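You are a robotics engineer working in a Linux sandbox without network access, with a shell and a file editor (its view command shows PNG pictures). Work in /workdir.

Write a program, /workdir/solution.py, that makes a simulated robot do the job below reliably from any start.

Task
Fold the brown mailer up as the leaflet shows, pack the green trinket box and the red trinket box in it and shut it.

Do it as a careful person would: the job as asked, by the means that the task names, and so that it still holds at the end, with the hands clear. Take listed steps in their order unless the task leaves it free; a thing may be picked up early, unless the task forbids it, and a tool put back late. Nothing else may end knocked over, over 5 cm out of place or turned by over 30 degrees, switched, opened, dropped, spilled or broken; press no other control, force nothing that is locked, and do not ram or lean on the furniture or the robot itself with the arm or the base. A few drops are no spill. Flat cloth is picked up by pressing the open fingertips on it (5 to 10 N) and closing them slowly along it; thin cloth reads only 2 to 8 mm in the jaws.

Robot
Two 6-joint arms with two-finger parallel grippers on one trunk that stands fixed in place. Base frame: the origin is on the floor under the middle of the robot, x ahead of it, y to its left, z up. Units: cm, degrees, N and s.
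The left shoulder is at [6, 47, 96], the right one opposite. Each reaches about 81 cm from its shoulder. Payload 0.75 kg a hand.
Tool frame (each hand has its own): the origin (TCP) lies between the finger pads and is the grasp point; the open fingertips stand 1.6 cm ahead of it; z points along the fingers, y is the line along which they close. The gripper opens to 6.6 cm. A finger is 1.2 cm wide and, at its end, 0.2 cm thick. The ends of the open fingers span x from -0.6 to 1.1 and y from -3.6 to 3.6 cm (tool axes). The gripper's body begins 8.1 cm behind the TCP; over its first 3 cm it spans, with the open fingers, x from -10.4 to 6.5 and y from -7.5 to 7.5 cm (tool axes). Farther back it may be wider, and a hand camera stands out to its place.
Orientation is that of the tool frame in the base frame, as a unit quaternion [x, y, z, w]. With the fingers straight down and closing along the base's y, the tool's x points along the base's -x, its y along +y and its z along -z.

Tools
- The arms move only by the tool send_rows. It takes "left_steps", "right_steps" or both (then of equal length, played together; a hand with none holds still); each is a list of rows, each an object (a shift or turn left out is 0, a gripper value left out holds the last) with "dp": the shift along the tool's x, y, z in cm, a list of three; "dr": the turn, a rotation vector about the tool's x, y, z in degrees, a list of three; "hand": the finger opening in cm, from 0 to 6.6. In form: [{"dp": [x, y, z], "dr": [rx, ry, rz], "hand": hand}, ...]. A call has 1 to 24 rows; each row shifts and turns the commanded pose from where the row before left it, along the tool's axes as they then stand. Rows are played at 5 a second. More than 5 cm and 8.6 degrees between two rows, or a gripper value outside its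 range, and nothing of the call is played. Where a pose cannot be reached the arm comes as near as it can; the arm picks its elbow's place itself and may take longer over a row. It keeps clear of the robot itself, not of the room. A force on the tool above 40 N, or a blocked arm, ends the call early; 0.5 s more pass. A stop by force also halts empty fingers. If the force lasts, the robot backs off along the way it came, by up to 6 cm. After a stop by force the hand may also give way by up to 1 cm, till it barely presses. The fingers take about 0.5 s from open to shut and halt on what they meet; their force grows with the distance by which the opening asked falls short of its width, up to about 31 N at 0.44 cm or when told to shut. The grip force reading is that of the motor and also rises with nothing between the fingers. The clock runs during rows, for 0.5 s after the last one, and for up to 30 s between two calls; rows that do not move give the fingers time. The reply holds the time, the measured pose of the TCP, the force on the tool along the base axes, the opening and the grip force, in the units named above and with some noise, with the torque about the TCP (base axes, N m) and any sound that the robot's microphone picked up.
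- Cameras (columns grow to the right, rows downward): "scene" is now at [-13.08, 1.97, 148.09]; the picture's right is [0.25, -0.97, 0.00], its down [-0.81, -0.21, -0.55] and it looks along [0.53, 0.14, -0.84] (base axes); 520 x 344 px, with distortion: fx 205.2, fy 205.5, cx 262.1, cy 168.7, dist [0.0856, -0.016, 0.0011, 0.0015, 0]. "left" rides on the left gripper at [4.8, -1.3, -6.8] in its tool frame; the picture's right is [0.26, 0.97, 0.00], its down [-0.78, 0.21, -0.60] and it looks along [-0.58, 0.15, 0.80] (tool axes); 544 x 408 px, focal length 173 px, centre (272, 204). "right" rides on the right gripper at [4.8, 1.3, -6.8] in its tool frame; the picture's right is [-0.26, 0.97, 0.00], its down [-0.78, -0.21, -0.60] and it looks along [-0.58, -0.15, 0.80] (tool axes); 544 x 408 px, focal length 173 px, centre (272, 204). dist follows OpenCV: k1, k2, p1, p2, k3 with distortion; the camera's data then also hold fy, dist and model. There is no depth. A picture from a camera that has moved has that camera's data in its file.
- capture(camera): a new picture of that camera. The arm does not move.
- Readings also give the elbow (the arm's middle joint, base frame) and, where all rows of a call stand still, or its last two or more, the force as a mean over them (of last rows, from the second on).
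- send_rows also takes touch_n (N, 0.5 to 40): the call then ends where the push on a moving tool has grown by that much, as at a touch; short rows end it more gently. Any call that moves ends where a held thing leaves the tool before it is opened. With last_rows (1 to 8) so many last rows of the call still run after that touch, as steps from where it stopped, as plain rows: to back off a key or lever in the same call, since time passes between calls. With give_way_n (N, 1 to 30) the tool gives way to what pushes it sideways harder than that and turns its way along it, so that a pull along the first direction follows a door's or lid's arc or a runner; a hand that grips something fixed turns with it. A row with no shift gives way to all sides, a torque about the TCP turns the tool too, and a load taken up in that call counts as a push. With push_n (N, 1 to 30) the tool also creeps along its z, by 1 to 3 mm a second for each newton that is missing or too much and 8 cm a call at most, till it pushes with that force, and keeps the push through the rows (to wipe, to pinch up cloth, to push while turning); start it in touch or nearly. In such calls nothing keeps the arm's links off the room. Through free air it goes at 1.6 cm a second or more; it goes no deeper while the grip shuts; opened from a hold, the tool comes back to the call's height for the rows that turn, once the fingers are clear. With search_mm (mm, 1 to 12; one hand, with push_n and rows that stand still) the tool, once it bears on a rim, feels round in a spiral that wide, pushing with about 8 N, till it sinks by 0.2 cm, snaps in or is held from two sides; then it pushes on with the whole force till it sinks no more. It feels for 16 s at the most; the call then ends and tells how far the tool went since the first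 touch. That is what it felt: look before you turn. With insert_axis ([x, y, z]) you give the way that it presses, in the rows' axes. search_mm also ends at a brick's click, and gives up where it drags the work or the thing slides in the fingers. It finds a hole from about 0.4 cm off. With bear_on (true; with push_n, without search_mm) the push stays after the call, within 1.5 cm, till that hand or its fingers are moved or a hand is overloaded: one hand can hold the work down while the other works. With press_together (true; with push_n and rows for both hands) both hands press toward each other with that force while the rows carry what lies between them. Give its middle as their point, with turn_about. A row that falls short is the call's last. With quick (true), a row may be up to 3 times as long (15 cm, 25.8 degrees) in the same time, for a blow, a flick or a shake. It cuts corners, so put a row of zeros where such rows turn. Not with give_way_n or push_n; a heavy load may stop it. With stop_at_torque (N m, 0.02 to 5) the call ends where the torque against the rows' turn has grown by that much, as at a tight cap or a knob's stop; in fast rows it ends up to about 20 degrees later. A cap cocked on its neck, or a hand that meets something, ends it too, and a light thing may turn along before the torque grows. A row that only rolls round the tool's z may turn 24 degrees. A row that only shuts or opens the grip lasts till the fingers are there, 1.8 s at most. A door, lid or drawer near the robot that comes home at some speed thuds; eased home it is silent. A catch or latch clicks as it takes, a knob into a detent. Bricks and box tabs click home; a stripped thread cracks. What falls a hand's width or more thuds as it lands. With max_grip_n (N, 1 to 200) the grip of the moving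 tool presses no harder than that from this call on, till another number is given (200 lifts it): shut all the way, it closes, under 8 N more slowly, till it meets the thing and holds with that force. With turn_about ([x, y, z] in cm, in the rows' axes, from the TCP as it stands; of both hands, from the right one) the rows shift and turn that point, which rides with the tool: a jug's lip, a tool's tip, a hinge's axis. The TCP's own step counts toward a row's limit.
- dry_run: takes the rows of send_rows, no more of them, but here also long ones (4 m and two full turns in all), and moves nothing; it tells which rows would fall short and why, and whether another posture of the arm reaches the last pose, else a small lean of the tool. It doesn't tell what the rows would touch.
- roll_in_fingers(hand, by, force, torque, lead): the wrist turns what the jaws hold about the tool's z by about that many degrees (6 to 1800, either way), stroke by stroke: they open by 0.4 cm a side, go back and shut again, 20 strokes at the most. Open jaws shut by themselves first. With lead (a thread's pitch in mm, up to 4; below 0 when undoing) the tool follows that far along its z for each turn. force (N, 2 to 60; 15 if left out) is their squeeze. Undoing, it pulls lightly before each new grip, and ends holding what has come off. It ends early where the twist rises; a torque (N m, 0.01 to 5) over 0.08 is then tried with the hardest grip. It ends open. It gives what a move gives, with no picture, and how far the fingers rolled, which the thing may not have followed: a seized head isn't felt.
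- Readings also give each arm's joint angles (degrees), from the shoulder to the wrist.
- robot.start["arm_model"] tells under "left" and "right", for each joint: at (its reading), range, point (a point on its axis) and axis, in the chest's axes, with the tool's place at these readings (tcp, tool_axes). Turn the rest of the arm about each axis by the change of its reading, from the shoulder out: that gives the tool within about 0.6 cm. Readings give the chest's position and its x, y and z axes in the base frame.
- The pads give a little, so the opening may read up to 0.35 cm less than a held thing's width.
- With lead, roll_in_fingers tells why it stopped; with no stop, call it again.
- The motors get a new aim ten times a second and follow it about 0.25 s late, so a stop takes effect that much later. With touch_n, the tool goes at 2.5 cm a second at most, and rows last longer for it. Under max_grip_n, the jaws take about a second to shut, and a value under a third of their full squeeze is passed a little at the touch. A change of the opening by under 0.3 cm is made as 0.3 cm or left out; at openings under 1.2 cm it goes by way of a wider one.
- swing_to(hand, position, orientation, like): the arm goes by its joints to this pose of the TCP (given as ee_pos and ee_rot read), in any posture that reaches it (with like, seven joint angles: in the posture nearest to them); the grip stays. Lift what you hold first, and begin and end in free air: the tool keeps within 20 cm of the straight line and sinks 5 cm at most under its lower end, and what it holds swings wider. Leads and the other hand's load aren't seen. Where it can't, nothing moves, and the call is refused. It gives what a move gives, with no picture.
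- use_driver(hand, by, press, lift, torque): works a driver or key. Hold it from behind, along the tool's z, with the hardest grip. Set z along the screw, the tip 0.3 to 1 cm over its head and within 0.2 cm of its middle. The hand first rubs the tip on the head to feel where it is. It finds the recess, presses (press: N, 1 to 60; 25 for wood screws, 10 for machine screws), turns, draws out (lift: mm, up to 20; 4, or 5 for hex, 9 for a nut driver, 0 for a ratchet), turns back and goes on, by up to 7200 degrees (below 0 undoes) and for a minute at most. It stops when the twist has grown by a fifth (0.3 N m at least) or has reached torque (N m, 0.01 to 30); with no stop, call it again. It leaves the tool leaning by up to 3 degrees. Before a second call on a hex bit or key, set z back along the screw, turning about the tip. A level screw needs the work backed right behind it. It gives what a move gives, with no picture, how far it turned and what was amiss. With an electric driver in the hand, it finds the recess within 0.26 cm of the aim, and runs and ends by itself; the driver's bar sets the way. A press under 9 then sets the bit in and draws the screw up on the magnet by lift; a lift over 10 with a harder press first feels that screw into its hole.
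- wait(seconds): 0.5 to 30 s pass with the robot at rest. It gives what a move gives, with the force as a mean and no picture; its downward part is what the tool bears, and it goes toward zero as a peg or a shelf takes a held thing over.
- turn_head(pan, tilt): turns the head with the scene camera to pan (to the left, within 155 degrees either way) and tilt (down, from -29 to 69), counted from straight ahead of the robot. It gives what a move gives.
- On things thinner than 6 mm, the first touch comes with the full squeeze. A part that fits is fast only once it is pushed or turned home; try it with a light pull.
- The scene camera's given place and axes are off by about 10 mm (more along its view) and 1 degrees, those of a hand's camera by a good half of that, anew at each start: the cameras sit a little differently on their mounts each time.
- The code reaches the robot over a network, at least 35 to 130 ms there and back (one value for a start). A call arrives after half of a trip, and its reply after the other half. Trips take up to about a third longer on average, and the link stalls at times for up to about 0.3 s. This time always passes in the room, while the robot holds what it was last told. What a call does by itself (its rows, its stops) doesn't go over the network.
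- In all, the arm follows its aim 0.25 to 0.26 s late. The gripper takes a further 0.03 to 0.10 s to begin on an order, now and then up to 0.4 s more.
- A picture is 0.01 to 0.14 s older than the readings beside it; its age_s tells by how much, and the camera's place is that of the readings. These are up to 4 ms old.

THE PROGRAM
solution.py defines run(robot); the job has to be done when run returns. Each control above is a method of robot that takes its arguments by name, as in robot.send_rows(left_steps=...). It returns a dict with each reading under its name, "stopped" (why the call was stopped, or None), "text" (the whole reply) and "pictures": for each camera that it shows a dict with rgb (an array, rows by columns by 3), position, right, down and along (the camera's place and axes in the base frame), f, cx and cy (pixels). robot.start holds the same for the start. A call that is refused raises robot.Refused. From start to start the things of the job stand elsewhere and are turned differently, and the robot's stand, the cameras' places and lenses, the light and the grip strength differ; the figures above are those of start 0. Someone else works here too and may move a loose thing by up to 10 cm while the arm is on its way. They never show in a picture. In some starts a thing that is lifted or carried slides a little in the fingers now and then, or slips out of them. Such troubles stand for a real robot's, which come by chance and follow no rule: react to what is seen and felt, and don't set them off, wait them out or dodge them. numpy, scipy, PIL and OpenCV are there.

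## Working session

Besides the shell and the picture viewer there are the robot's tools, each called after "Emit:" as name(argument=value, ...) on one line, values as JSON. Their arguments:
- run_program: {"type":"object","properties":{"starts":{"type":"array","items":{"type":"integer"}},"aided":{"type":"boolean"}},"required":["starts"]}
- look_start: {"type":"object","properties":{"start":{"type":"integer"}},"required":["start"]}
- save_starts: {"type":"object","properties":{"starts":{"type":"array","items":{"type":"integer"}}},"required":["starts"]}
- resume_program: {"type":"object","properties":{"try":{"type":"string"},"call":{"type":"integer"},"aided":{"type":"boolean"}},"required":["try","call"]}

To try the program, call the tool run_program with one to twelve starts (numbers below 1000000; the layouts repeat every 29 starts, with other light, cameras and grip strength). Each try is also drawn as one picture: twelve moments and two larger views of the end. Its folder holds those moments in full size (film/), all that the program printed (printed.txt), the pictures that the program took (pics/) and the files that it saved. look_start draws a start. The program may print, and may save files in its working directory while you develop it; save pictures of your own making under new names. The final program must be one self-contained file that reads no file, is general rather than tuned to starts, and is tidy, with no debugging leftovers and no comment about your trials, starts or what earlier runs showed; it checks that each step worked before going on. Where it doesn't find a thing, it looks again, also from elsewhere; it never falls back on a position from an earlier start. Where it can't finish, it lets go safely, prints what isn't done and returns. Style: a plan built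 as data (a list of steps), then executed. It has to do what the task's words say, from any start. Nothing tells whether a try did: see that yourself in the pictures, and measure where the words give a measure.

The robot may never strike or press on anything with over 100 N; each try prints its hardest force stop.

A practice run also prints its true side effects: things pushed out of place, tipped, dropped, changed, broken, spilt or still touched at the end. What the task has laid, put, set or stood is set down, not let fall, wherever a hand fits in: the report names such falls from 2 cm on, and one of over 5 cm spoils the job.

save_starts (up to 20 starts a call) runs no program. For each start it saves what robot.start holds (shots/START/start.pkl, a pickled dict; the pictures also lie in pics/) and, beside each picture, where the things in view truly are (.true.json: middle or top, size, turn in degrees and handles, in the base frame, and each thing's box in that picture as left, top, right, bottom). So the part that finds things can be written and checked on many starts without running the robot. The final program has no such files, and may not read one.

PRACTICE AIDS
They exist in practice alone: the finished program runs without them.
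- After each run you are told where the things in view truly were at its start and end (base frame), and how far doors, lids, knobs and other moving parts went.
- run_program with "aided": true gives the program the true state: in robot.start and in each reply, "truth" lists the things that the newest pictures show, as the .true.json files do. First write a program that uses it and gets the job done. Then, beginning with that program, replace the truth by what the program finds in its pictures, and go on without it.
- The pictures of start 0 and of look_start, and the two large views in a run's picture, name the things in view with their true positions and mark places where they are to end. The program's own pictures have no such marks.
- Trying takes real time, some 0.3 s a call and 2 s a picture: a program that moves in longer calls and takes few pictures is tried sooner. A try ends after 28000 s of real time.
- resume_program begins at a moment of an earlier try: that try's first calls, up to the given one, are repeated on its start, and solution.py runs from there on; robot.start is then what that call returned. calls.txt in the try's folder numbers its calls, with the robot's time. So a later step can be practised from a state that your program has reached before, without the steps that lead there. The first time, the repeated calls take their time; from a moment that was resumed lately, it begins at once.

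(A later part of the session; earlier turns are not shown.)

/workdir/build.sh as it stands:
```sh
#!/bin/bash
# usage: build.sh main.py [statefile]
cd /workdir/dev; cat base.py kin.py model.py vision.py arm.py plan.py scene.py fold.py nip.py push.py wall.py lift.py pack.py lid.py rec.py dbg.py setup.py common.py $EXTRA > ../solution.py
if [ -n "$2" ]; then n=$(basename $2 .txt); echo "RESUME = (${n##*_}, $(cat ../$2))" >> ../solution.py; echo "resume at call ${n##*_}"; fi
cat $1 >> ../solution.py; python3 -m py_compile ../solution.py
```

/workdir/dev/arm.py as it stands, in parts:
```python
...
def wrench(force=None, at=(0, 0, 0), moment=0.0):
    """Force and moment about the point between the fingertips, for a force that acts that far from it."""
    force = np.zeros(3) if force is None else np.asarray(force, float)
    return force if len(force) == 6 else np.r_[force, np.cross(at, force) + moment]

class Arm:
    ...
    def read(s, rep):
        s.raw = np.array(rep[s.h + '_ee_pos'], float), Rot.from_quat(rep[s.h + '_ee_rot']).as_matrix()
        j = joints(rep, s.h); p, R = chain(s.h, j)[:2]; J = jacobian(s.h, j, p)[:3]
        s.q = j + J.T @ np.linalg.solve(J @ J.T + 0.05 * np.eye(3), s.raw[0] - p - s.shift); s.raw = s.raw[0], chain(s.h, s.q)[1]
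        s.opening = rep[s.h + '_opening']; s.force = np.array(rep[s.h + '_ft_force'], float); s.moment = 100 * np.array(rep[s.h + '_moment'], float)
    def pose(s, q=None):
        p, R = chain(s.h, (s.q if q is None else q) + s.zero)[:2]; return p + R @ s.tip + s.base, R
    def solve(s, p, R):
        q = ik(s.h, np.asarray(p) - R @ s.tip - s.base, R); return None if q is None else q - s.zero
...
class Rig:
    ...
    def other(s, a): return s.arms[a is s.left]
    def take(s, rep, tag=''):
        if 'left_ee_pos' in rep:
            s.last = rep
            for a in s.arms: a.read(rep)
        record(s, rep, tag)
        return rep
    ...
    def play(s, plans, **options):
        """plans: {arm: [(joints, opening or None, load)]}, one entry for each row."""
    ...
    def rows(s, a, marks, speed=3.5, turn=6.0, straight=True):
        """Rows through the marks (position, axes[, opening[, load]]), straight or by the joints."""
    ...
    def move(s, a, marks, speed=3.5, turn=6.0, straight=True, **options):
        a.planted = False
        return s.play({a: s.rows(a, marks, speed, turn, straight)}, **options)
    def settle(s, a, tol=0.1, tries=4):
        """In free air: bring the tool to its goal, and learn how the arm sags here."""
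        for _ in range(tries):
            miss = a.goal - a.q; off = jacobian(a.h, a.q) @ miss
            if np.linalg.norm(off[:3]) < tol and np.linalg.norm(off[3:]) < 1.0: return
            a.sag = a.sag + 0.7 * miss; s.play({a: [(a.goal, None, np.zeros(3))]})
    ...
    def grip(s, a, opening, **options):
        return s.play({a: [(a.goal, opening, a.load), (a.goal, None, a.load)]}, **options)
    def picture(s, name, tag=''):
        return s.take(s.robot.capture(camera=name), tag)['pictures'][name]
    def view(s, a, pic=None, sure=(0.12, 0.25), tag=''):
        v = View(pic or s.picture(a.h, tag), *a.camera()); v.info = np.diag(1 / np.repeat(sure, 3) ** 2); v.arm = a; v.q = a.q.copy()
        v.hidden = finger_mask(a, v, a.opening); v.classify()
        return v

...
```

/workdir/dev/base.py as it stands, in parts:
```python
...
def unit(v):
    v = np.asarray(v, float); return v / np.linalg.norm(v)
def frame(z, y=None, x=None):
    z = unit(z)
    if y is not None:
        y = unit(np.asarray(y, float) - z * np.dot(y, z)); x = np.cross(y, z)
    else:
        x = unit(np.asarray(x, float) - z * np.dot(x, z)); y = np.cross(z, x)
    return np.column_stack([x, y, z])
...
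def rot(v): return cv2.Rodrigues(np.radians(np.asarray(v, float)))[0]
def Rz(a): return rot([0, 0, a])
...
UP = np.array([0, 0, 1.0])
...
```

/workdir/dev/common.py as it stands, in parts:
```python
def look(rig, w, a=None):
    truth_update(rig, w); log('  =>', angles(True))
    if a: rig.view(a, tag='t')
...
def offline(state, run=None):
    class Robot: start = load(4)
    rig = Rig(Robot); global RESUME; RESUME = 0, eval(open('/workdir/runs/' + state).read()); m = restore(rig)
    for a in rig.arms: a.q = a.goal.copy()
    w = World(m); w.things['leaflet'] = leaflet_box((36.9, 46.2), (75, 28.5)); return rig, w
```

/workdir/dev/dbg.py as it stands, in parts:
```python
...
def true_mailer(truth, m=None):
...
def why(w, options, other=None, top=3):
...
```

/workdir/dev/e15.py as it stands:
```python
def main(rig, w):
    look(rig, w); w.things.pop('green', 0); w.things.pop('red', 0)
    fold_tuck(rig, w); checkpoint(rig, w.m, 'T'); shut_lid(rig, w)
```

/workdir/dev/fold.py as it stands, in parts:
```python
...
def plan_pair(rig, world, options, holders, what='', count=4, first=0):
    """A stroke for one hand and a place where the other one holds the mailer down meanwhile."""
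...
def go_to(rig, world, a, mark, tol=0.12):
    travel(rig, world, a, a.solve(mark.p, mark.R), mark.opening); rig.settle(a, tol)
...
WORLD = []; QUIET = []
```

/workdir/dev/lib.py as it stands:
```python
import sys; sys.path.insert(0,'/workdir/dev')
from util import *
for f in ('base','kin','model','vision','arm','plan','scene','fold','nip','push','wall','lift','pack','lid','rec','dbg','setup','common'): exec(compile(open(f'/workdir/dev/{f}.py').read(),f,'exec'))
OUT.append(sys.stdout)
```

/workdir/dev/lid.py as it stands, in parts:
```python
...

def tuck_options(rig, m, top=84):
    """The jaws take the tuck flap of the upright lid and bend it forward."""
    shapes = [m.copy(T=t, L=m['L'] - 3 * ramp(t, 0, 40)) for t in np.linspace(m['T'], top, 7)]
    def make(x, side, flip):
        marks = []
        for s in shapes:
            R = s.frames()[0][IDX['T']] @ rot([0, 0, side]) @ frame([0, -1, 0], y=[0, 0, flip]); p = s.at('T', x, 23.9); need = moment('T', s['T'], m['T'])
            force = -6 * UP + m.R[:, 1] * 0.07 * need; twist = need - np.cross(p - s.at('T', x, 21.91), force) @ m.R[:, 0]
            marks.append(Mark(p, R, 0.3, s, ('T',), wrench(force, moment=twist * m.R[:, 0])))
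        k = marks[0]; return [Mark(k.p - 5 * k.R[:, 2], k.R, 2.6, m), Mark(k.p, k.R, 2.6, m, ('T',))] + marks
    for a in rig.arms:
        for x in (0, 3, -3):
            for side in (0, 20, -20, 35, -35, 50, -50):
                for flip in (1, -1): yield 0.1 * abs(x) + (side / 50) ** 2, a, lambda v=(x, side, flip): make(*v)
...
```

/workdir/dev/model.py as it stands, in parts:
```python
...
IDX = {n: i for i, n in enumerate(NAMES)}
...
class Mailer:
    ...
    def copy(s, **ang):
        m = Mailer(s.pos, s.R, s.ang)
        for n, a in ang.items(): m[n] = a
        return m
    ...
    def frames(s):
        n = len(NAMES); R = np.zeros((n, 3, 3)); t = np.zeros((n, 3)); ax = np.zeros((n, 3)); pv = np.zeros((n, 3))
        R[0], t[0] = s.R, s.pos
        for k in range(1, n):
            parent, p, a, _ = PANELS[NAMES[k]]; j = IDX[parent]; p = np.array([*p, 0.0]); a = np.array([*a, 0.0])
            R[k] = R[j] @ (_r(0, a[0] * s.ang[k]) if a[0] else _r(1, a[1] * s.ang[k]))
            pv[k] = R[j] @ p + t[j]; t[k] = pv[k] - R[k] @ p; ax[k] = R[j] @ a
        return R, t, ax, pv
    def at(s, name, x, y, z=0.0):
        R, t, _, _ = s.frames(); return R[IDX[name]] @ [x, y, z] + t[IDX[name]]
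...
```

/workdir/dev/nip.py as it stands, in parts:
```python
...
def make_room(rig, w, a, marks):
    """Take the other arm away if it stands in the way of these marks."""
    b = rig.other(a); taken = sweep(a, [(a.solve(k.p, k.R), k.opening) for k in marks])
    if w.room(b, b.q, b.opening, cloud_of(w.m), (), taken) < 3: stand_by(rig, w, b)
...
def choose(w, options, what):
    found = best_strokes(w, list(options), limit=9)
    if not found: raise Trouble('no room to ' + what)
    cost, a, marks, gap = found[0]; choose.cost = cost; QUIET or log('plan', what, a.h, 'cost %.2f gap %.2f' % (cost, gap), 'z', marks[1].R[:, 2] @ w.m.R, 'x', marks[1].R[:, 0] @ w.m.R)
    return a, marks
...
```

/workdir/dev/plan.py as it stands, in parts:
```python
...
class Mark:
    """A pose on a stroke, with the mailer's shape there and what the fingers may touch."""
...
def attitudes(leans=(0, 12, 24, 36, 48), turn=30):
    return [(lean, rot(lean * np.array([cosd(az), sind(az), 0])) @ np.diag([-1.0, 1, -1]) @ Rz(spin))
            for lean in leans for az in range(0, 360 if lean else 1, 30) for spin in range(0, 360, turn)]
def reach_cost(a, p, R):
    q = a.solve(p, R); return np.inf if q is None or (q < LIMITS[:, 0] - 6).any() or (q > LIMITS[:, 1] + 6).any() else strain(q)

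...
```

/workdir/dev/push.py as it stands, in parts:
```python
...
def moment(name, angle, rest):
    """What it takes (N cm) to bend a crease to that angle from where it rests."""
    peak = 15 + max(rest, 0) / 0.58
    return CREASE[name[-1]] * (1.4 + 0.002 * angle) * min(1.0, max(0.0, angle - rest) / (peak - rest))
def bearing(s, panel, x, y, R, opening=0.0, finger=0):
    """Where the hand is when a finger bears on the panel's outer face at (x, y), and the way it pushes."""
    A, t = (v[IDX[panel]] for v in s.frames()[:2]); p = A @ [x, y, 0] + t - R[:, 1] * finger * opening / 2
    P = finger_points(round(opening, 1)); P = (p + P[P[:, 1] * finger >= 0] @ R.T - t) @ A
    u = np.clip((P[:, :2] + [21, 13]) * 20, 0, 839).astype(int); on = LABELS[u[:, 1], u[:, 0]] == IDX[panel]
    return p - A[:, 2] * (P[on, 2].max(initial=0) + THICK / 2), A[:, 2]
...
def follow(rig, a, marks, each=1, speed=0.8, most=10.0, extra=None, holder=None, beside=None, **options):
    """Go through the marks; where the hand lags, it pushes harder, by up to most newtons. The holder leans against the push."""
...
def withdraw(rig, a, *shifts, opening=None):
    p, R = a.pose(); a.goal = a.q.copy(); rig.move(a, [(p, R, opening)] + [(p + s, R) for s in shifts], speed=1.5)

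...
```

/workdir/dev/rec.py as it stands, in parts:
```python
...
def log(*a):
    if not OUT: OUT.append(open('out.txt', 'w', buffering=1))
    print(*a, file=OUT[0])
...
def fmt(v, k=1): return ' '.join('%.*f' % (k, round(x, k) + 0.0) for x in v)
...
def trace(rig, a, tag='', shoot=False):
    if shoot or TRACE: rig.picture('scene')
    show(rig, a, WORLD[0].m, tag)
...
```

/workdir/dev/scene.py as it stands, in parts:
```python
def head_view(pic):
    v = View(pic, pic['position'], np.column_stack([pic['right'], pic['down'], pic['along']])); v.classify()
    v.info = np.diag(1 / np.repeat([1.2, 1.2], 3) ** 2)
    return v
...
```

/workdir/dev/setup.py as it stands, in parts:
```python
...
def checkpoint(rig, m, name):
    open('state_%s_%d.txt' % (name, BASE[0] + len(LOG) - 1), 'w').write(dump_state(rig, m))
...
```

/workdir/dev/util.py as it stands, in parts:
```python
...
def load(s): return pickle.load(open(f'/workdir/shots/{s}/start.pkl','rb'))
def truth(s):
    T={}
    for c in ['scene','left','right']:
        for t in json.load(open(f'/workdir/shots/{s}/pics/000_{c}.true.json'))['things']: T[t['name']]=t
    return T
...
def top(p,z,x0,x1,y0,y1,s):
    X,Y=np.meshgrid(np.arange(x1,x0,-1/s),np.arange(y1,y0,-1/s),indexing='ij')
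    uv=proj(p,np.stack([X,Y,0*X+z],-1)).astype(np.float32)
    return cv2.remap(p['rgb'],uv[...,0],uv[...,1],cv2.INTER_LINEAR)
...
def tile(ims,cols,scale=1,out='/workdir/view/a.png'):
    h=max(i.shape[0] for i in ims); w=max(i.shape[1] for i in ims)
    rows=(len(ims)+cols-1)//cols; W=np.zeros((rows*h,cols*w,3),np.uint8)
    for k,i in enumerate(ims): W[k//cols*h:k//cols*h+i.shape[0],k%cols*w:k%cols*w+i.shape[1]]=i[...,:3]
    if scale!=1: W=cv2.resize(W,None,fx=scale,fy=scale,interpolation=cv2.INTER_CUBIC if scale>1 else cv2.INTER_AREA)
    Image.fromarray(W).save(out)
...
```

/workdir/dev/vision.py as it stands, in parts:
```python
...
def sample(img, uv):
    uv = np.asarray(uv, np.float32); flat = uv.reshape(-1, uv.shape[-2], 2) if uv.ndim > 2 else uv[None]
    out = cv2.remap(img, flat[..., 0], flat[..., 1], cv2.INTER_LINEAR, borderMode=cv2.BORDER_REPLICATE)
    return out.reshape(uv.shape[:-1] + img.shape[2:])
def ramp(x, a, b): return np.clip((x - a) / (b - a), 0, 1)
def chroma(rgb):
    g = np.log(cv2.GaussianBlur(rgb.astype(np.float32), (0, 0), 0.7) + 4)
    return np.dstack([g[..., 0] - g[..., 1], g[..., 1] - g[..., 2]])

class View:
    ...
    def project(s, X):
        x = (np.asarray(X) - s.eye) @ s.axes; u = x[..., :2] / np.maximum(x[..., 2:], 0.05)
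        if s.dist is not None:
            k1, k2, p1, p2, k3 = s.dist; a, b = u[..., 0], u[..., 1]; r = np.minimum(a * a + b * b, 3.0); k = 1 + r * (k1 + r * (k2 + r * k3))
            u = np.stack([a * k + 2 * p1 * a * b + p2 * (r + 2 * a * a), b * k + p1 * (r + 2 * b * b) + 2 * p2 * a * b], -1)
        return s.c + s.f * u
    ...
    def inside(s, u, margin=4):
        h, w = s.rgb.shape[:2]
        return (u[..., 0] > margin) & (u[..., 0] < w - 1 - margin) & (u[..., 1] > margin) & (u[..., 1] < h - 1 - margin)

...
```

```bash
cd /workdir; python3 - <<'EOF'
s = open('dev/lid.py').read()
i = s.index('def tuck_options')
s = s[:i] + '''def tuck_options(rig, m):
    """The jaws take the tuck flap of the upright lid and bend it forward, then the lid a little."""
    shapes = [m.copy(L=max(l, m['L']), T=max(t, m['T'])) for l, t in ((0, 0), (5, 11), (8, 24), (8, 39), (8, 54), (8, 69), (8, 82), (19, 69), (31, 55), (43, 42), (30, 38), (17, 36))]
    def make(x, side, flip):
        marks = []
        for i, s in enumerate(shapes):
            R = s.frames()[0][IDX['T']] @ rot([0, 0, side]) @ frame([0, -1, 0], y=[0, 0, flip]); p = s.at('T', x, 23.9); rest = m if i < 7 else m.copy(T=36, L=17 if i > 9 else m['L'])
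            need = [moment(n, s[n], rest[n]) for n in 'LT']; _, y, z = (s.at('T', x, 21.91) - s.at('L', x, 10.94)) @ m.R; down = 8 * ramp(s['L'], 60, 5)
            force = m.R @ [0, (need[1] - need[0] - down * y) / z, -down]; twist = need[1] - np.cross(p - s.at('T', x, 21.91), force) @ m.R[:, 0]
            marks.append(Mark(p, R, 0.3, s, ('T',), wrench(force, moment=twist * m.R[:, 0])))
        k = marks[0]; return [Mark(k.p - 5 * k.R[:, 2], k.R, 2.6, m), Mark(k.p, k.R, 2.6, m, ('T',))] + marks + [Mark(marks[-1].p - 5 * marks[-1].R[:, 2], marks[-1].R, 2.6, shapes[-1])]
    for a in rig.arms:
        for x in (0, 3, -3):
            for side in (0, 10, -10, 20, -20, 35, -35, 50, -50, 60, -60):
                for flip in (1, -1): yield 0.1 * abs(x) + (side / 50) ** 2, a, lambda v=(x, side, flip): make(*v)
def fold_tuck(rig, w):
    a, marks = choose(w, tuck_options(rig, w.m), 'fold T'); make_room(rig, w, a, marks)
    go_to(rig, w, a, marks[0]); rig.move(a, [marks[1]], speed=1.2); rig.settle(a); rig.grip(a, 0, max_grip_n=200); trace(rig, a, 'grip', True)
    for k in marks[2:]: k.opening = None
    follow(rig, a, marks[2:-1], most=0.01); withdraw(rig, a, opening=2.6); rig.grip(a, 2.6); withdraw(rig, a, -5.5 * a.pose()[1][:, 2]); look(rig, w, a)

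TUCK_SPOT, LID_SPOT = 25.1, 13.2
def steering_force(m, s, anchor=0.0):
    """The force of a fingertip on the tuck flap that holds it and the lid in the shape s, while another presses on the lid."""
    _, _, axes, pivots = s.frames(); arms = np.array([np.cross(axes[IDX[n]], s.at('T', 0, TUCK_SPOT) - pivots[IDX[n]]) for n in 'LT'])
    need = np.array([moment(n, s[n], m[n]) for n in 'LT']) - [(LID_SPOT - 10.94) * anchor, 0]
    return np.linalg.solve(arms.T @ arms + 0.05 * np.eye(3), arms.T @ need)
def closing_shapes(m):
    """The lid comes down under a force that is straight down; then the flap is turned in. With each shape, the anchor's force."""
    first = []
    for lid in np.linspace(m['L'], max(45, m['L'] + 3), 6)[1:]:
        tries = [m.copy(L=lid, T=t) for t in np.arange(m['T'], 100, 2)]; first.append(min(tries, key=lambda s: abs(steering_force(m, s) @ (m.R[:, 1] + 0.08 * UP))))
    l0, t0 = first[-1]['L'], first[-1]['T']
    return [m] + first, [(m.copy(L=max(l, l0), T=max(t, t0)), f) for l, t, f in ((0, 0, 2), (47, 72, 4), (50, 85, 5), (53, 97, 6), (57, 107, 7), (62, 111, 7), (67, 111, 7), (72, 109, 8))]
def closing_options(rig, m):
    """One fingertip on the tuck flap steers both it and the lid till the flap is behind the front wall."""
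    first, second = closing_shapes(m); shapes = [(s, 0) for s in first] + second[1:]
    def make(side, spin, lean, last):
        marks = []
        for s, anchor in shapes:
            R = m.R @ rot([lean + (last - lean) * ramp(s['L'] + s['T'], 80, 170), 0, 0]) @ rot([0, side, 0]) @ frame(-UP, y=[1, 0, 0]) @ Rz(spin)
            marks.append(Mark(bearing(s, 'T', 0, TUCK_SPOT, R)[0], R, 0, s, ('T', 'F') if s['L'] > 65 else ('T',), steering_force(m, s, anchor)))
        k = marks[0]; start = k.p + 1.0 * UP
        return [Mark(start - 3 * k.R[:, 2], k.R, 0, m), Mark(start, k.R, 0, m)] + marks
    for a in rig.arms:
        for side in (0, 15, -15, 28, -28, 40, -40):
            for spin in range(0, 360, 45):
                for lean, last in ((0, 45), (0, 35), (10, 45)): yield (side / 45) ** 2 + (45 - last) / 30 + lean / 30, a, lambda v=(side, spin, lean, last): make(*v)
def anchor_options(b, m):
    """The other hand's shut fingers bear on the lid near its crease, against that push."""
    shapes = closing_shapes(m)[1]
    def make(x, R):
        out = []
        for s, force in shapes:
            A = s.frames()[0][IDX['L']]; out.append(Mark(bearing(s, 'L', x, LID_SPOT, R)[0], R, 0, s, ('L', 'B'), force * (A[:, 2] + 0.2 * ramp(s['T'], 60, 85) * A[:, 1])))
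        k = out[0]; start = k.p - 0.8 * unit(k.load)
        return [Mark(start - 2.5 * R[:, 2], R, 0, k.m), Mark(start, R, 0, k.m)] + out
    for x in (0, 2, -2):
        for lean, R in attitudes((0, 14, 28, 42), 45):
            e = reach_cost(b, shapes[0][0].at('L', x, LID_SPOT), R)
            if e < 3 and R[:, 2] @ m.R[:, 1] < 0.15: yield 0.15 * abs(x) + (lean / 45) ** 2 + e, b, lambda x=x, R=R: make(x, R), e
def shut_lid(rig, w):
    m = w.m; n = 7; a, marks, hold, _ = plan_pair(rig, w, closing_options(rig, m), lambda b, marks: list(anchor_options(b, m)), 'shut the lid', first=n); b = rig.other(a); make_room(rig, w, a, marks)
    log([(round(k.m['L']), round(k.m['T']), fmt(k.load @ m.R)) for k in marks[2:]])
    go_to(rig, w, a, marks[0]); rig.move(a, [marks[1]], speed=1.5); rig.settle(a); extra = follow(rig, a, marks[2:n + 1], most=1.5); checkpoint(rig, m, 'half')
    w.m = marks[n].m; go_to(rig, w, b, hold[0]); rig.move(b, [hold[1]], speed=1.5); rig.settle(b); rig.move(b, [hold[2]], speed=0.4); trace(rig, b, 'anchor', True); checkpoint(rig, m, 'anchor')
    follow(rig, a, marks[n + 1:], most=3, extra=extra, holder=b, beside=hold[3:]); trace(rig, b, 'anchor'); rig.view(a, tag='t'); checkpoint(rig, m, 'in')
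    p, R = a.pose(); a.goal = a.q.copy(); away = -1.5 * m.R[:, 1] + 0.5 * UP
    rig.play({a: rig.rows(a, [(p + away, R), (p + away - 4 * R[:, 2], R)], 1.0), b: [(b.goal, None, -9 * UP)]}); trace(rig, a, 'away', True)
    s = m.copy(L=90, T=90); rig.move(b, [(bearing(s, 'L', 0, LID_SPOT, hold[0].R)[0] * [0, 0, 1] + b.pose()[0] * [1, 1, 0], hold[0].R, None, -20 * UP)], speed=0.2); trace(rig, b, 'press', True)
    withdraw(rig, b, 4 * UP); look(rig, w, a)
'''
open('dev/lid.py', 'w').write(s)
EOF
cat > /tmp/t.py <<'EOF'
exec(open('/workdir/dev/lib.py').read())
rig, w = offline('046_start4/state_rw_919.txt')
why(w, tuck_options(rig, w.m), top=4)
w.m = m = w.m.copy(L=17, T=36); WORLD.append(w)
a, marks, hold, _ = plan_pair(rig, w, closing_options(rig, m), lambda b, marks: list(anchor_options(b, m)), 'shut the lid', first=7)
log([(round(k.m['L']), round(k.m['T']), fmt(k.load @ m.R)) for k in marks[2:]])
EOF
python3 /tmp/t.py
```

```text
   13 reachable; {'l4q5': 13, 'l0far': 30, 'l4q4': 7, 'l4q4,q5': 2, 'l6q3': 2, 'l5q3': 1, 'l7q3': 1, 'r0far': 44, 'r5q5': 2, 'r5q4': 6, 'r6q3': 5, 'r7q3': 3, 'r8q3': 2, 'r9q3': 1}
    right c0.8 s1.6 gap 0.33 mark 11 platform z[-0.6 0.0 -0.8] x[0.8 0.0 -0.6]
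    right c0.5 s0.0 gap -0.20 mark 11 platform z[-0.3 0.0 -0.9] x[0.9 0.0 -0.3]
    left c0.8 s1.6 gap -0.02 mark 11 platform z[0.6 0.0 -0.8] x[-0.8 0.0 -0.6]
    left c0.3 s0.0 gap -0.48 mark 11 platform z[0.2 0.0 -1.0] x[-1.0 0.0 -0.2]
plan shut the lid right cost 4.23 gaps -0.09 0.59 z [-0.26 -0.   -0.97] x [ 0.68 -0.71 -0.18] hold [0.   3.6  6.32] [ 0.47 -0.05 -0.88]
[(17, 36, '0.0 0.0 0.0'), (23, 40, '0.0 0.1 -0.7'), (28, 44, '0.0 0.2 -1.3'), (34, 46, '0.0 0.2 -1.6'), (39, 48, '0.0 0.1 -1.8'), (45, 50, '0.0 0.2 -2.1'), (47, 72, '0.0 4.8 -3.8'), (50, 85, '0.0 5.7 -3.5'), (53, 97, '0.0 6.0 -3.0'), (57, 107, '0.0 6.3 -2.4'), (62, 111, '0.0 6.6 -1.9'), (67, 111, '0.0 6.7 -1.3'), (72, 109, '0.0 6.8 -0.5')]
```

```bash
cd /workdir; ./build.sh e15.py runs/046_start4/state_rw_919.txt
```

```text
resume at call 919
```

Emit:
resume_program(try="046_start4", call=919, aided=true)

```text
start 4: the program ran to its end; ended at 994 s after 97 calls; force stops 0; side effects: none; picture: runs/048_start4/film.png
truly, at the start (base frame, cm): brown mailer middle [36.8, 13.6, 74.1], turned -76.0 degrees; green trinket box middle [57.3, -11.4, 75.7], turned 76.0 degrees; brown mailer inside top [37.2, 13.7, 74.3], turned -76.0 degrees; red trinket box middle [59.2, -4.3, 75.7], turned 76.0 degrees; brown mailer front wall middle [28.8, 11.6, 74.1], turned to 0.0 degrees (shut 90.0, open 0.0); brown mailer left front ear middle [26.4, 21.8, 74.1], turned to -0.0 degrees (shut 90.0, open 0.0); brown mailer left outer wall middle [34.2, 24.3, 74.1], turned to -0.0 degrees (shut 90.0, open 0.0); brown mailer left wall top middle [33.5, 27.2, 74.1], turned to 0.0 degrees (shut 90.0, open 0.0); brown mailer left inner wall middle [32.8, 30.0, 74.1], turned to 0.0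 degrees (shut 90.0, open 0.0); brown mailer back wall middle [44.9, 15.6, 74.1], turned to -0.0 degrees (shut 90.0, open 0.0); brown mailer left back ear middle [42.3, 25.7, 74.1], turned to 0.0 degrees (shut 90.0, open 0.0); brown mailer right front ear middle [31.4, 1.5, 74.1], turned to -0.0 degrees (shut 90.0, open 0.0); brown mailer right outer wall middle [39.5, 2.9, 74.1], turned to -0.0 degrees (shut 90.0, open 0.0); brown mailer right wall top middle [40.2, 0.0, 74.1], turned to 0.0 degrees (shut 90.0, open 0.0); brown mailer right back ear middle [47.3, 5.4, 74.1], turned to 0.0 degrees (shut 90.0, open 0.0); brown mailer lid middle [52.8, 17.5, 74.1], turned to -0.0 degrees (shut 90.0, open 0.0)
truly, at the end (base frame, cm): brown mailer middle [37.1, 3.9, 74.1], turned -88.0 degrees; brown mailer inside top [37.5, 3.9, 74.3], turned -88.0 degrees; brown mailer lid middle [37.1, 3.9, 79.2], turned to 91.5 degrees (shut 90.0, open 0.0); brown mailer right wall top middle [37.3, -4.1, 79.5], turned to 89.1 degrees (shut 90.0, open 0.0); brown mailer back wall middle [42.7, 4.1, 76.8], turned to 90.9 degrees (shut 90.0, open 0.0); brown mailer right lid wing middle [37.4, -3.4, 77.3], turned to 89.0 degrees (shut 90.0, open 0.0); brown mailer front wall middle [31.4, 3.7, 76.8], turned to 89.3 degrees (shut 90.0, open 0.0); brown mailer tuck flap middle [31.7, 3.7, 76.7], turned to 88.0 degrees (shut 90.0, open 0.0); brown mailer right inner wall middle [37.3, -3.8, 76.9], turned to 90.1 degrees (shut 90.0, open 0.0); brown mailer right outer wall middle [37.4, -4.5, 76.8], turned to 89.5 degrees (shut 90.0, open 0.0); brown mailer left wall top middle [36.8, 11.9, 79.4], turned to 91.5 degrees (shut 90.0, open 0.0); brown mailer left lid wing middle [36.9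, 11.1, 77.3], turned to 89.2 degrees (shut 90.0, open 0.0); brown mailer left inner wall middle [36.8, 11.5, 76.8], turned to 87.7 degrees (shut 90.0, open 0.0); brown mailer left outer wall middle [36.8, 12.2, 76.8], turned to 89.5 degrees (shut 90.0, open 0.0); goods board middle [58.2, -7.9, 74.3], turned 76.0 degrees
truly, parts that move: brown mailer front wall turns from 90 (shut) to 0 (open) degrees: 0 at the start, 0 to 89.6 on the way, 89.3 at the end; brown mailer left front ear turns from 90 (shut) to 0 (open) degrees: -0 at the start, -0 to -0 on the way, -0 at the end; brown mailer left outer wall turns from 90 (shut) to 0 (open) degrees: -0 at the start, -0 to 89.5 on the way, 89.5 at the end; brown mailer left wall top turns from 90 (shut) to 0 (open) degrees: 0 at the start, 0 to 91.5 on the way, 91.5 at the end; brown mailer left inner wall turns from 90 (shut) to 0 (open) degrees: 0 at the start, 0 to 87.7 on the way, 87.7 at the end; brown mailer back wall turns from 90 (shut) to 0 (open) degrees: -0 at the start, -0 to 91.5 on the way, 90.9 at the end; brown mailer left back ear turns from 90 (shut) to 0 (open) degrees: 0 at the start, 0 to 89.5 on the way, 89.5 at the end; brown mailer right front ear turns from 90 (shut) to 0 (open) degrees: -0 at the start, -0 to -0 on the way, -0 at the end
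```

```bash
cd /workdir; cat runs/048_start4/out.txt
```

```text
  => B=90 lbe=90 li=88 lw=89 lo=90 lt=92 ri=90 rw=89 ro=90 rt=89 |36.3 4.7 -85
plan fold T right cost 3.48 gap 0.33 z [-0.57  0.   -0.82] x [ 0.82  0.   -0.57]
grip r930 [-2.9 5.5 18.4] e[1 -1 0] F[7 -5 1] o0.2 g33 F=90 |35.7 4.7 -85
follow x[0 0 0] r932 [-3.0 5.7 18.4] e[0 1 0] F[4 -3 8] o0.2 g33 
follow x[0 0 0] r934 [-3.0 3.9 18.3] e[0 -2 0] F[-6 2 5] o0.2 g32 L=7 T=8
follow x[0 0 0] r936 [-2.9 2.9 18.0] e[1 -2 0] F[-5 1 5] o0.2 g33 L=11 T=20 |35.9 4.6 -85
follow x[0 0 0] r938 [-2.6 2.7 17.6] e[4 1 -1] F[-2 0 2] o0.2 g33 L=14 T=30 |36.9 4.3 -87
follow x[0 0 0] r940 [-2.6 2.6 17.1] e[4 2 -1] F[0 -2 8] o0.2 g33 T=48 |37.1 4.2 -87
follow x[0 0 0] r942 [-2.6 2.3 16.6] e[4 2 -1] F[-2 0 7] o0.2 g33 T=63 |37.1 4.2 -86
follow x[0 0 0] r944 [-2.6 2.2 16.0] e[4 1 -2] F[0 -2 7] o0.2 g34 T=76
follow x[0 0 0] r946 [-2.4 0.6 15.6] e[6 6 -3] F[-4 1 0] o0.2 g33 B=92 L=22 T=64 |37.3 3.9 -87
follow x[0 0 0] r948 [-2.2 -1.3 14.7] e[8 7 -3] F[-5 3 -1] o0.2 g33 L=33 T=51 |37.3 3.7 -87
follow x[0 0 0] r950 [-2.4 -3.1 13.5] e[6 7 -1] F[0 0 3] o0.2 g33 L=44 T=39 |37.2 3.7 -87 t1
follow x[0 0 0] r952 [-2.3 -1.2 15.3] e[7 5 -4] F[2 -2 -1] o0.2 g33 L=34 T=34 |37.2 3.7 -87
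follow x[0 0 0] r954 [-2.2 1.1 16.7] e[8 3 -4] F[1 -1 1] o0.2 g33 L=26 T=28 |37.3 3.8 -87 t2
  => B=91 F=90 lbe=90 li=88 lw=89 lo=90 lt=92 L=20 ri=90 rw=89 ro=90 rt=89 T=30 |37.3 3.8 -87
plan shut the lid left cost 2.71 gaps 0.36 0.49 z [ 0.  0. -1.] x [ 0. -1.  0.] hold [2.   3.53 6.28] [-0.42 -0.21 -0.88]
[(20, 30, '0.0 0.0 0.0'), (25, 32, '0.0 -0.1 -0.3'), (30, 34, '0.0 -0.1 -0.7'), (35, 36, '0.0 -0.1 -1.0'), (40, 38, '0.0 0.0 -1.4'), (45, 40, '0.0 0.1 -1.7'), (47, 72, '0.0 5.9 -4.1'), (50, 85, '0.0 5.8 -3.5'), (53, 97, '0.0 6.0 -2.9'), (57, 107, '0.0 6.4 -2.3'), (62, 111, '0.0 6.6 -1.8'), (67, 111, '0.0 6.8 -1.3'), (72, 109, '0.0 6.8 -0.4')]
follow x[0 0 0] l973 [0.1 -0.5 18.2] e[1 1 2] F[1 1 1] o0.0 g26 
follow x[0 0 0] l975 [0.1 -1.6 17.3] e[1 1 0] F[7 5 0] o0.0 g26 L=25 T=35
follow x[-1 0 0] l977 [0.2 -2.8 16.6] e[2 0 0] F[6 4 0] o0.0 g26 L=30 |37.0 3.7 -86
follow x[-1 -1 0] l979 [0.2 -3.7 15.6] e[2 0 0] F[7 4 0] o0.0 g26 L=34 T=39
follow x[-1 -1 0] l981 [0.1 -4.6 14.7] e[1 0 1] F[6 4 1] o0.0 g26 L=38 T=41
follow x[-1 -1 0] l983 [0.1 -5.4 13.7] e[1 0 0] F[6 2 0] o0.0 g26 L=42 T=44
anchor r994 [2.0 4.6 7.3] e[0 2 -1] F[-5 7 -1] o0.0 g26  |36.7 3.7 -86
follow x[-1 -1 0] l996 [0.0 -5.1 11.8] e[0 3 3] F[5 -3 5] o0.0 g25 L=44 T=75 |36.7 3.7 -87
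follow x[-1 -1 -1] l998 [-0.1 -5.2 10.3] e[-1 2 0] F[0 -4 4] o0.0 g26 L=49 T=89
follow x[-1 -1 -1] l1000 [-0.2 -4.9 9.2] e[-2 3 -2] F[-1 -4 4] o0.0 g26 L=54 T=101 |36.9 3.8 -88
follow x[-1 -2 0] l1002 [0.2 -5.0 8.4] e[2 0 0] F[1 -4 3] o0.0 g25 L=57 T=105
follow x[-2 -2 0] l1004 [-0.1 -4.6 7.4] e[-1 5 0] F[1 -3 3] o0.0 g26 T=116
follow x[-1 -3 0] l1006 [-0.3 -4.6 6.3] e[-3 6 -1] F[-1 -2 2] o0.0 g26 
follow x[-1 -3 1] l1008 [0.0 -4.8 5.7] e[0 5 2] F[1 -3 1] o0.0 g26 L=69
anchor r1008 [1.9 3.6 6.5] e[-1 1 0] F[-2 7 6] o0.0 g27 
away l1011 [0.2 -8.8 9.6] e[2 -2 1] F[6 1 -2] o0.0 g26 T=102
press r1013 [2.0 3.5 5.6] e[0 -1 -2] F[1 -2 17] o0.0 g25 L=92 T=88
  => B=91 F=89 li=88 lw=89 lo=90 lt=92 L=92 ri=90 rw=89 ro=90 rt=89 T=88 |37.1 3.9 -88
```

View /workdir/runs/048_start4/film.png

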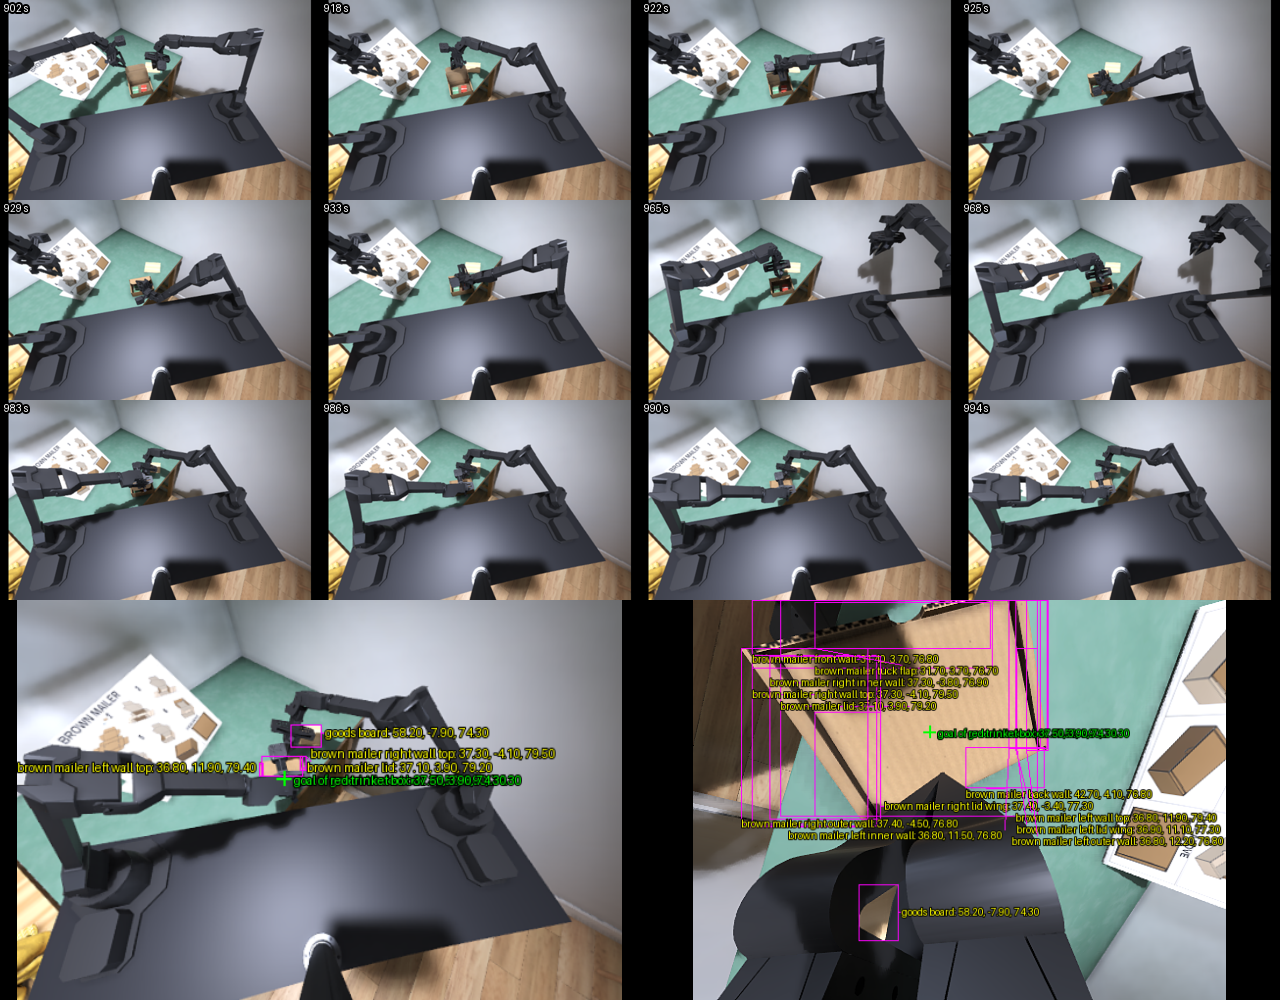

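```bash
cd /workdir
cat runs/048_start4/printed.txt | head; tail -5 runs/048_start4/calls.txt; cp -r dev dev_ctx8
```

```text
1012 991.6 s send_rows
1013 991.6 s capture
1014 993.8 s send_rows
1015 993.9 s capture
1016 993.9 s capture
```

```bash
cd /workdir; ls shots | wc -l; cat > /tmp/t.py <<'EOF'
exec(open('/workdir/dev/lib.py').read())
ims=[]
for s in range(29):
    S=load(s); T=truth(s); p=S['pictures']['scene']
    m=T['brown mailer']; g=T.get('green trinket box'); r=T.get('red trinket box'); b=T.get('goods board')
    print(s, fmt(m['centre']), m['yaw'], '|', [ (fmt(t['centre'][:2],0), t['yaw']) if t else None for t in (g,r,b)], 'L', fmt(S['left_ee_pos'],0), 'R', fmt(S['right_ee_pos'],0), S['head pan, tilt'], [n for n in T if 'mailer' not in n and 'trinket' not in n and 'board' not in n])
    if s<20:
        im=top(p,74,10,90,-40,60,3.1).copy(); cv2.putText(im,str(s),(3,15),0,0.5,(255,0,0),2); ims.append(im)
tile(ims,5)
EOF
python3 /tmp/t.py
```

```text
29
0 32.0 15.4 74.1 -67.0 | [('59 -15', 26.0), ('66 -11', 26.0), None] L 36 21 106 R 27 -63 97 [14.5, 56.7] []
1 30.9 18.9 74.1 -78.0 | [('54 -1', 164.0), ('46 1', 164.0), None] L 45 31 102 R 29 -3 105 [-10.2, 63.9] []
2 30.1 9.9 74.1 -62.0 | [('62 -6', 151.0), ('56 -3', 151.0), None] L 37 20 102 R 33 -12 98 [25.5, 50.9] []
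3 33.3 11.6 74.1 -45.0 | [('58 -15', 42.0), ('63 -10', 42.0), None] L 31 17 106 R 26 -64 97 [5.1, 61.9] []
4 36.8 13.6 74.1 -76.0 | [('57 -11', 76.0), ('59 -4', 76.0), None] L 32 16 104 R 27 -63 100 [-11.3, 60.7] []
5 41.3 10.9 74.1 -22.0 | [('67 -14', -135.0), ('62 -20', -135.0), None] L 37 19 97 R 32 -72 105 [18.7, 47.3] []
6 33.3 14.7 74.1 -78.0 | [('64 -10', -176.0), ('56 -11', -176.0), None] L 32 16 103 R 27 -63 98 [-2.6, 48.2] []
7 32.6 3.6 74.1 -42.0 | [('56 -11', -50.0), ('61 -17', -50.0), None] L 28 9 106 R 35 -23 104 [2.6, 45.9] []
8 34.6 15.9 74.1 -57.0 | [('60 -8', -73.0), ('62 -15', -73.0), None] L 36 21 99 R 27 -63 106 [20.8, 49.8] []
9 33.7 6.5 74.1 -43.0 | [('60 -11', 89.0), ('60 -3', 89.0), ('60 -7', 89.0)] L 27 11 106 R 38 -18 98 [14.7, 57.1] []
10 26.1 15.5 74.1 -33.0 | [('64 8', -127.0), ('59 2', -127.0), None] L 46 31 98 R 28 -4 104 [27.8, 52.8] []
11 37.5 11.5 74.1 -34.0 | [('59 -14', 93.0), ('59 -7', 93.0), None] L 35 22 107 R 27 -10 106 [11.0, 56.7] []
12 37.0 13.0 74.1 -26.0 | [('55 -4', -101.0), ('54 -12', -101.0), ('55 -8', -101.0)] L 35 24 106 R 34 -10 94 [-14.1, 49.8] []
13 33.9 19.2 74.1 -46.0 | [('62 -10', 100.0), ('61 -3', 100.0), None] L 36 22 105 R 29 -61 104 [0.1, 49.5] []
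14 35.3 15.5 74.1 -82.0 | [('66 -9', -162.0), ('59 -11', -162.0), None] L 31 17 106 R 27 -63 104 [-1.7, 58.7] []
15 28.5 10.4 74.1 -20.0 | [('54 -13', 120.0), ('51 -6', 120.0), None] L 33 14 99 R 33 -13 101 [-7.0, 57.9] []
16 29.1 9.4 74.1 -21.0 | [('54 -9', 89.0), ('54 -2', 89.0), ('54 -5', 89.0)] L 31 17 105 R 38 -16 98 [-2.9, 62.6] []
17 28.7 5.5 74.1 -45.0 | [('64 -16', 79.0), ('65 -9', 79.0), None] L 37 19 100 R 25 -66 98 [-7.3, 59.1] []
18 42.0 10.6 74.1 -63.0 | [('60 -16', 34.0), ('66 -12', 34.0), None] L 33 13 100 R 37 -20 97 [-14.8, 58.5] []
19 31.7 19.2 74.1 -22.0 | [('55 -1', -149.0), ('48 -5', -149.0), ('52 -3', -149.0)] L 38 31 100 R 35 -3 99 [16.0, 48.3] []
20 30.4 6.8 74.1 -53.0 | [('58 -7', -83.0), ('59 -14', -83.0), None] L 38 18 99 R 32 -16 106 [-10.6, 55.5] []
21 36.0 6.0 74.1 -40.0 | [('66 -14', -166.0), ('58 -15', -166.0), None] L 34 10 100 R 36 -22 104 [14.5, 51.2] []
22 31.4 14.1 74.1 -18.0 | [('62 -9', -62.0), ('65 -15', -62.0), None] L 30 18 107 R 27 -63 105 [-3.4, 47.7] []
23 31.6 15.8 74.1 -19.0 | [('60 -8', 158.0), ('53 -6', 158.0), None] L 41 31 99 R 33 -11 104 [-6.5, 48.5] []
24 30.7 9.2 74.1 -64.0 | [('62 -5', -113.0), ('59 -12', -113.0), None] L 31 18 107 R 26 -64 107 [15.1, 50.8] []
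25 30.7 7.5 74.1 -23.0 | [('58 0', -119.0), ('55 -7', -119.0), None] L 36 22 107 R 34 -10 104 [11.2, 55.0] []
26 30.3 19.9 74.1 -54.0 | [('60 -11', 110.0), ('58 -4', 110.0), ('59 -7', 110.0)] L 42 34 107 R 34 -9 100 [12.2, 63.1] []
27 30.4 13.5 74.1 -66.0 | [('51 2', -74.0), ('53 -5', -74.0), None] L 40 27 97 R 28 -6 94 [6.8, 60.1] []
28 30.8 13.9 74.1 -19.0 | [('58 -12', 132.0), ('53 -7', 132.0), None] L 39 23 97 R 28 -7 107 [2.5, 55.3] []
```

View /workdir/view/a.png

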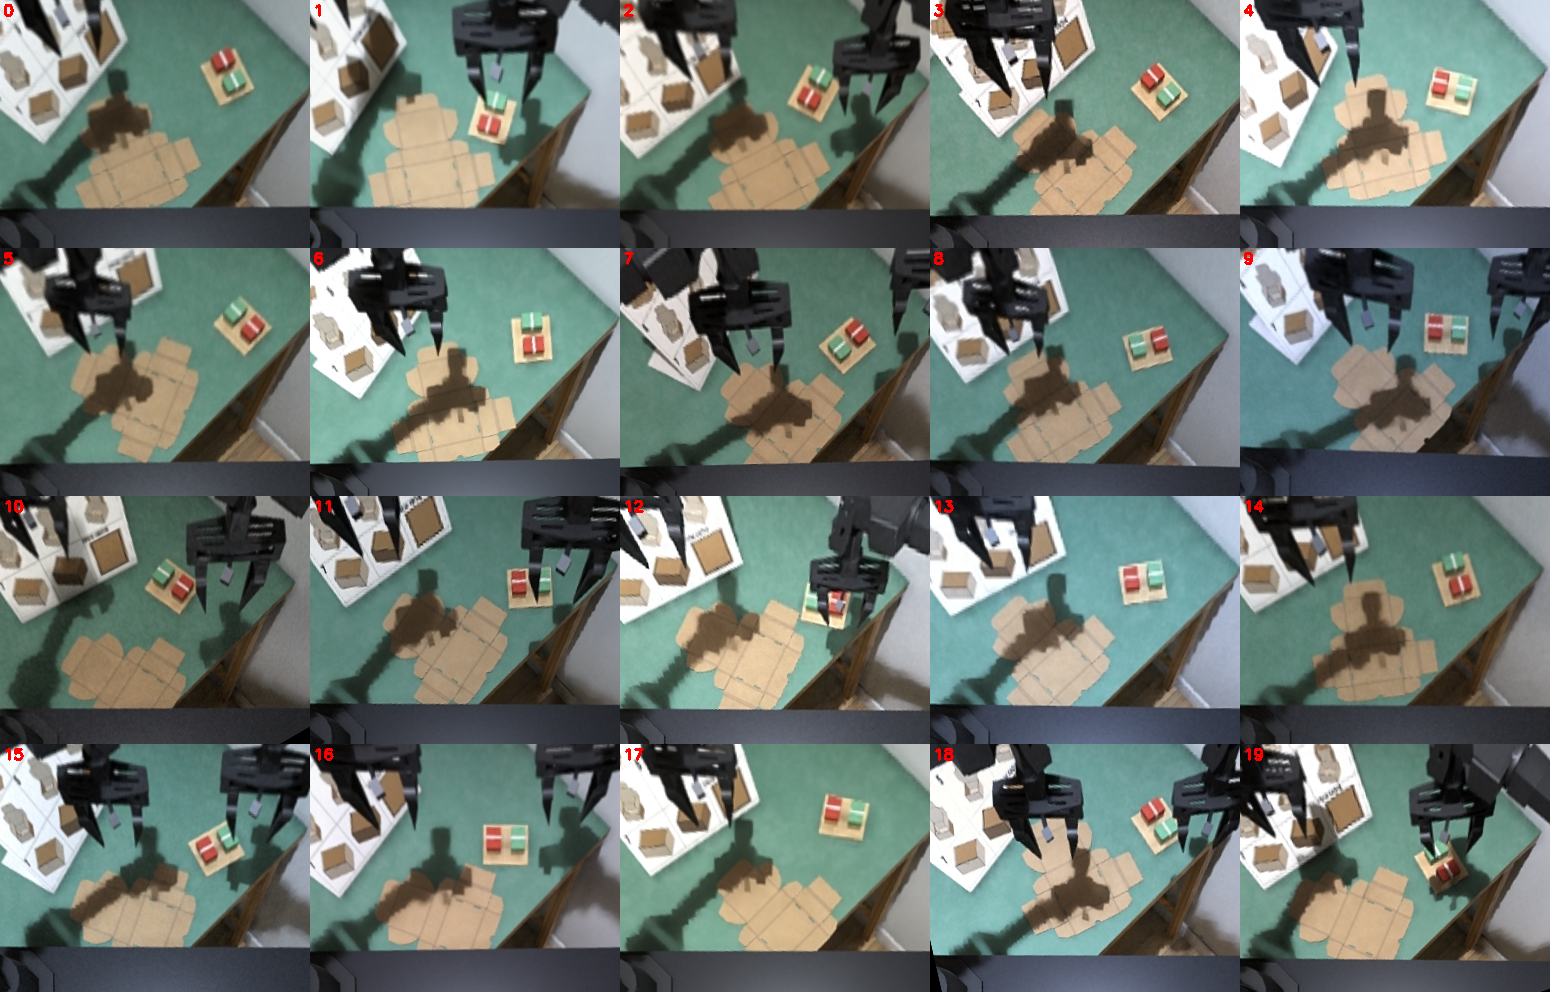

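```bash
cd /workdir; python3 -c "import black" 2>&1; python3 -c "import autopep8" 2>&1; python3 --version; cat > /tmp/t.py <<'EOF'
exec(open('/workdir/dev/lib.py').read())
rows={c:[] for c in ('scene','left')}
for s in range(29):
    S=load(s); T=truth(s); m=true_mailer(list(T.values())); 
    for cam in rows:
        v=head_view(S['pictures'][cam]); c=chroma(v.rgb); lum=v.img.mean(-1)
        X=m.at('floor',0,0)+np.array([[x,y,0] for x in np.arange(-5,6.) for y in np.arange(-3,17.)])@m.R.T
        u=v.project(X); ok=v.inside(u); cc=sample(c,u[ok]); ll=sample(lum,u[ok]); k=(ll>25)&(cc[:,0]>0.03)
        g=(c[...,0]<-0.2)&(lum>30)
        if k.sum()>20: rows[cam].append([*np.median(cc[k],0),*np.percentile(ll[k],[10,90]),*np.median(c[g],0),*np.percentile(lum[g],[10,90]), *np.std(c[g],0)])
for cam,r in rows.items():
    r=np.array(r); print(cam,len(r)); print(r.min(0)); print(np.median(r,0)); print(r.max(0)); print('diff',(r[:,:2]-r[:,4:6]).min(0),(r[:,:2]-r[:,4:6]).max(0))
for s in (1,9):
    S=load(s); T=truth(s); v=head_view(S['pictures']['scene']); c=chroma(v.rgb); lum=v.img.mean(-1)
    for n in ('green','red'):
        t=T[n+' trinket box']; X=np.array(t['centre'])+[0,0,1.15]; u=v.project(X).round().astype(int)
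        ims=v.rgb[u[1]-20:u[1]+20,u[0]-20:u[0]+20]
    print(T['green trinket box'], T.get('goods board'))
ims=[]
for s in (1,9,19,27):
    S=load(s); ims.append(S['pictures']['right']['rgb'])
tile(ims,2)
EOF
python3 /tmp/t.py
```

```text
Traceback (most recent call last):
  File "<string>", line 1, in <module>
    import black
ModuleNotFoundError: No module named 'black'
Traceback (most recent call last):
  File "<string>", line 1, in <module>
    import autopep8
ModuleNotFoundError: No module named 'autopep8'
Python 3.13.15
scene 29
[  0.06   0.11  38.61 130.13  -0.4   -0.04  45.28 100.28   0.02   0.02]
[  0.16   0.22  79.55 173.79  -0.33   0.08  67.08 138.18   0.03   0.02]
[  0.25   0.32 204.88 214.38  -0.28   0.16 110.99 179.68   0.05   0.04]
diff [0.44 0.11] [0.56 0.22]
left 29
[  0.1    0.12  35.82 122.75  -0.4   -0.02  34.24  96.91   0.02   0.02]
[  0.16   0.21  66.87 156.63  -0.33   0.07  52.31 131.85   0.03   0.03]
[  0.23   0.34 165.65 193.19  -0.28   0.17  80.2  169.69   0.05   0.06]
diff [0.45 0.12] [0.55 0.21]
{'name': 'green trinket box', 'centre': [53.6, -1.1, 75.7], 'size': [4.4, 6.4, 2.3], 'yaw': 164.0, 'tilt': 0, 'foot_top_z': [74.6, 76.9], 'box': [290, 199, 317, 217]} None
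{'name': 'green trinket box', 'centre': [60.3, -10.7, 75.7], 'size': [4.4, 6.4, 2.3], 'yaw': 89.0, 'tilt': 0, 'foot_top_z': [74.6, 76.9], 'box': [325, 203, 345, 232]} {'name': 'goods board', 'centre': [60.4, -7.0, 74.3], 'size': [14.0, 12.0, 0.6], 'yaw': 89.0, 'tilt': 0, 'foot_top_z': [74.0, 74.6], 'box': [317, 177, 391, 234]}
```

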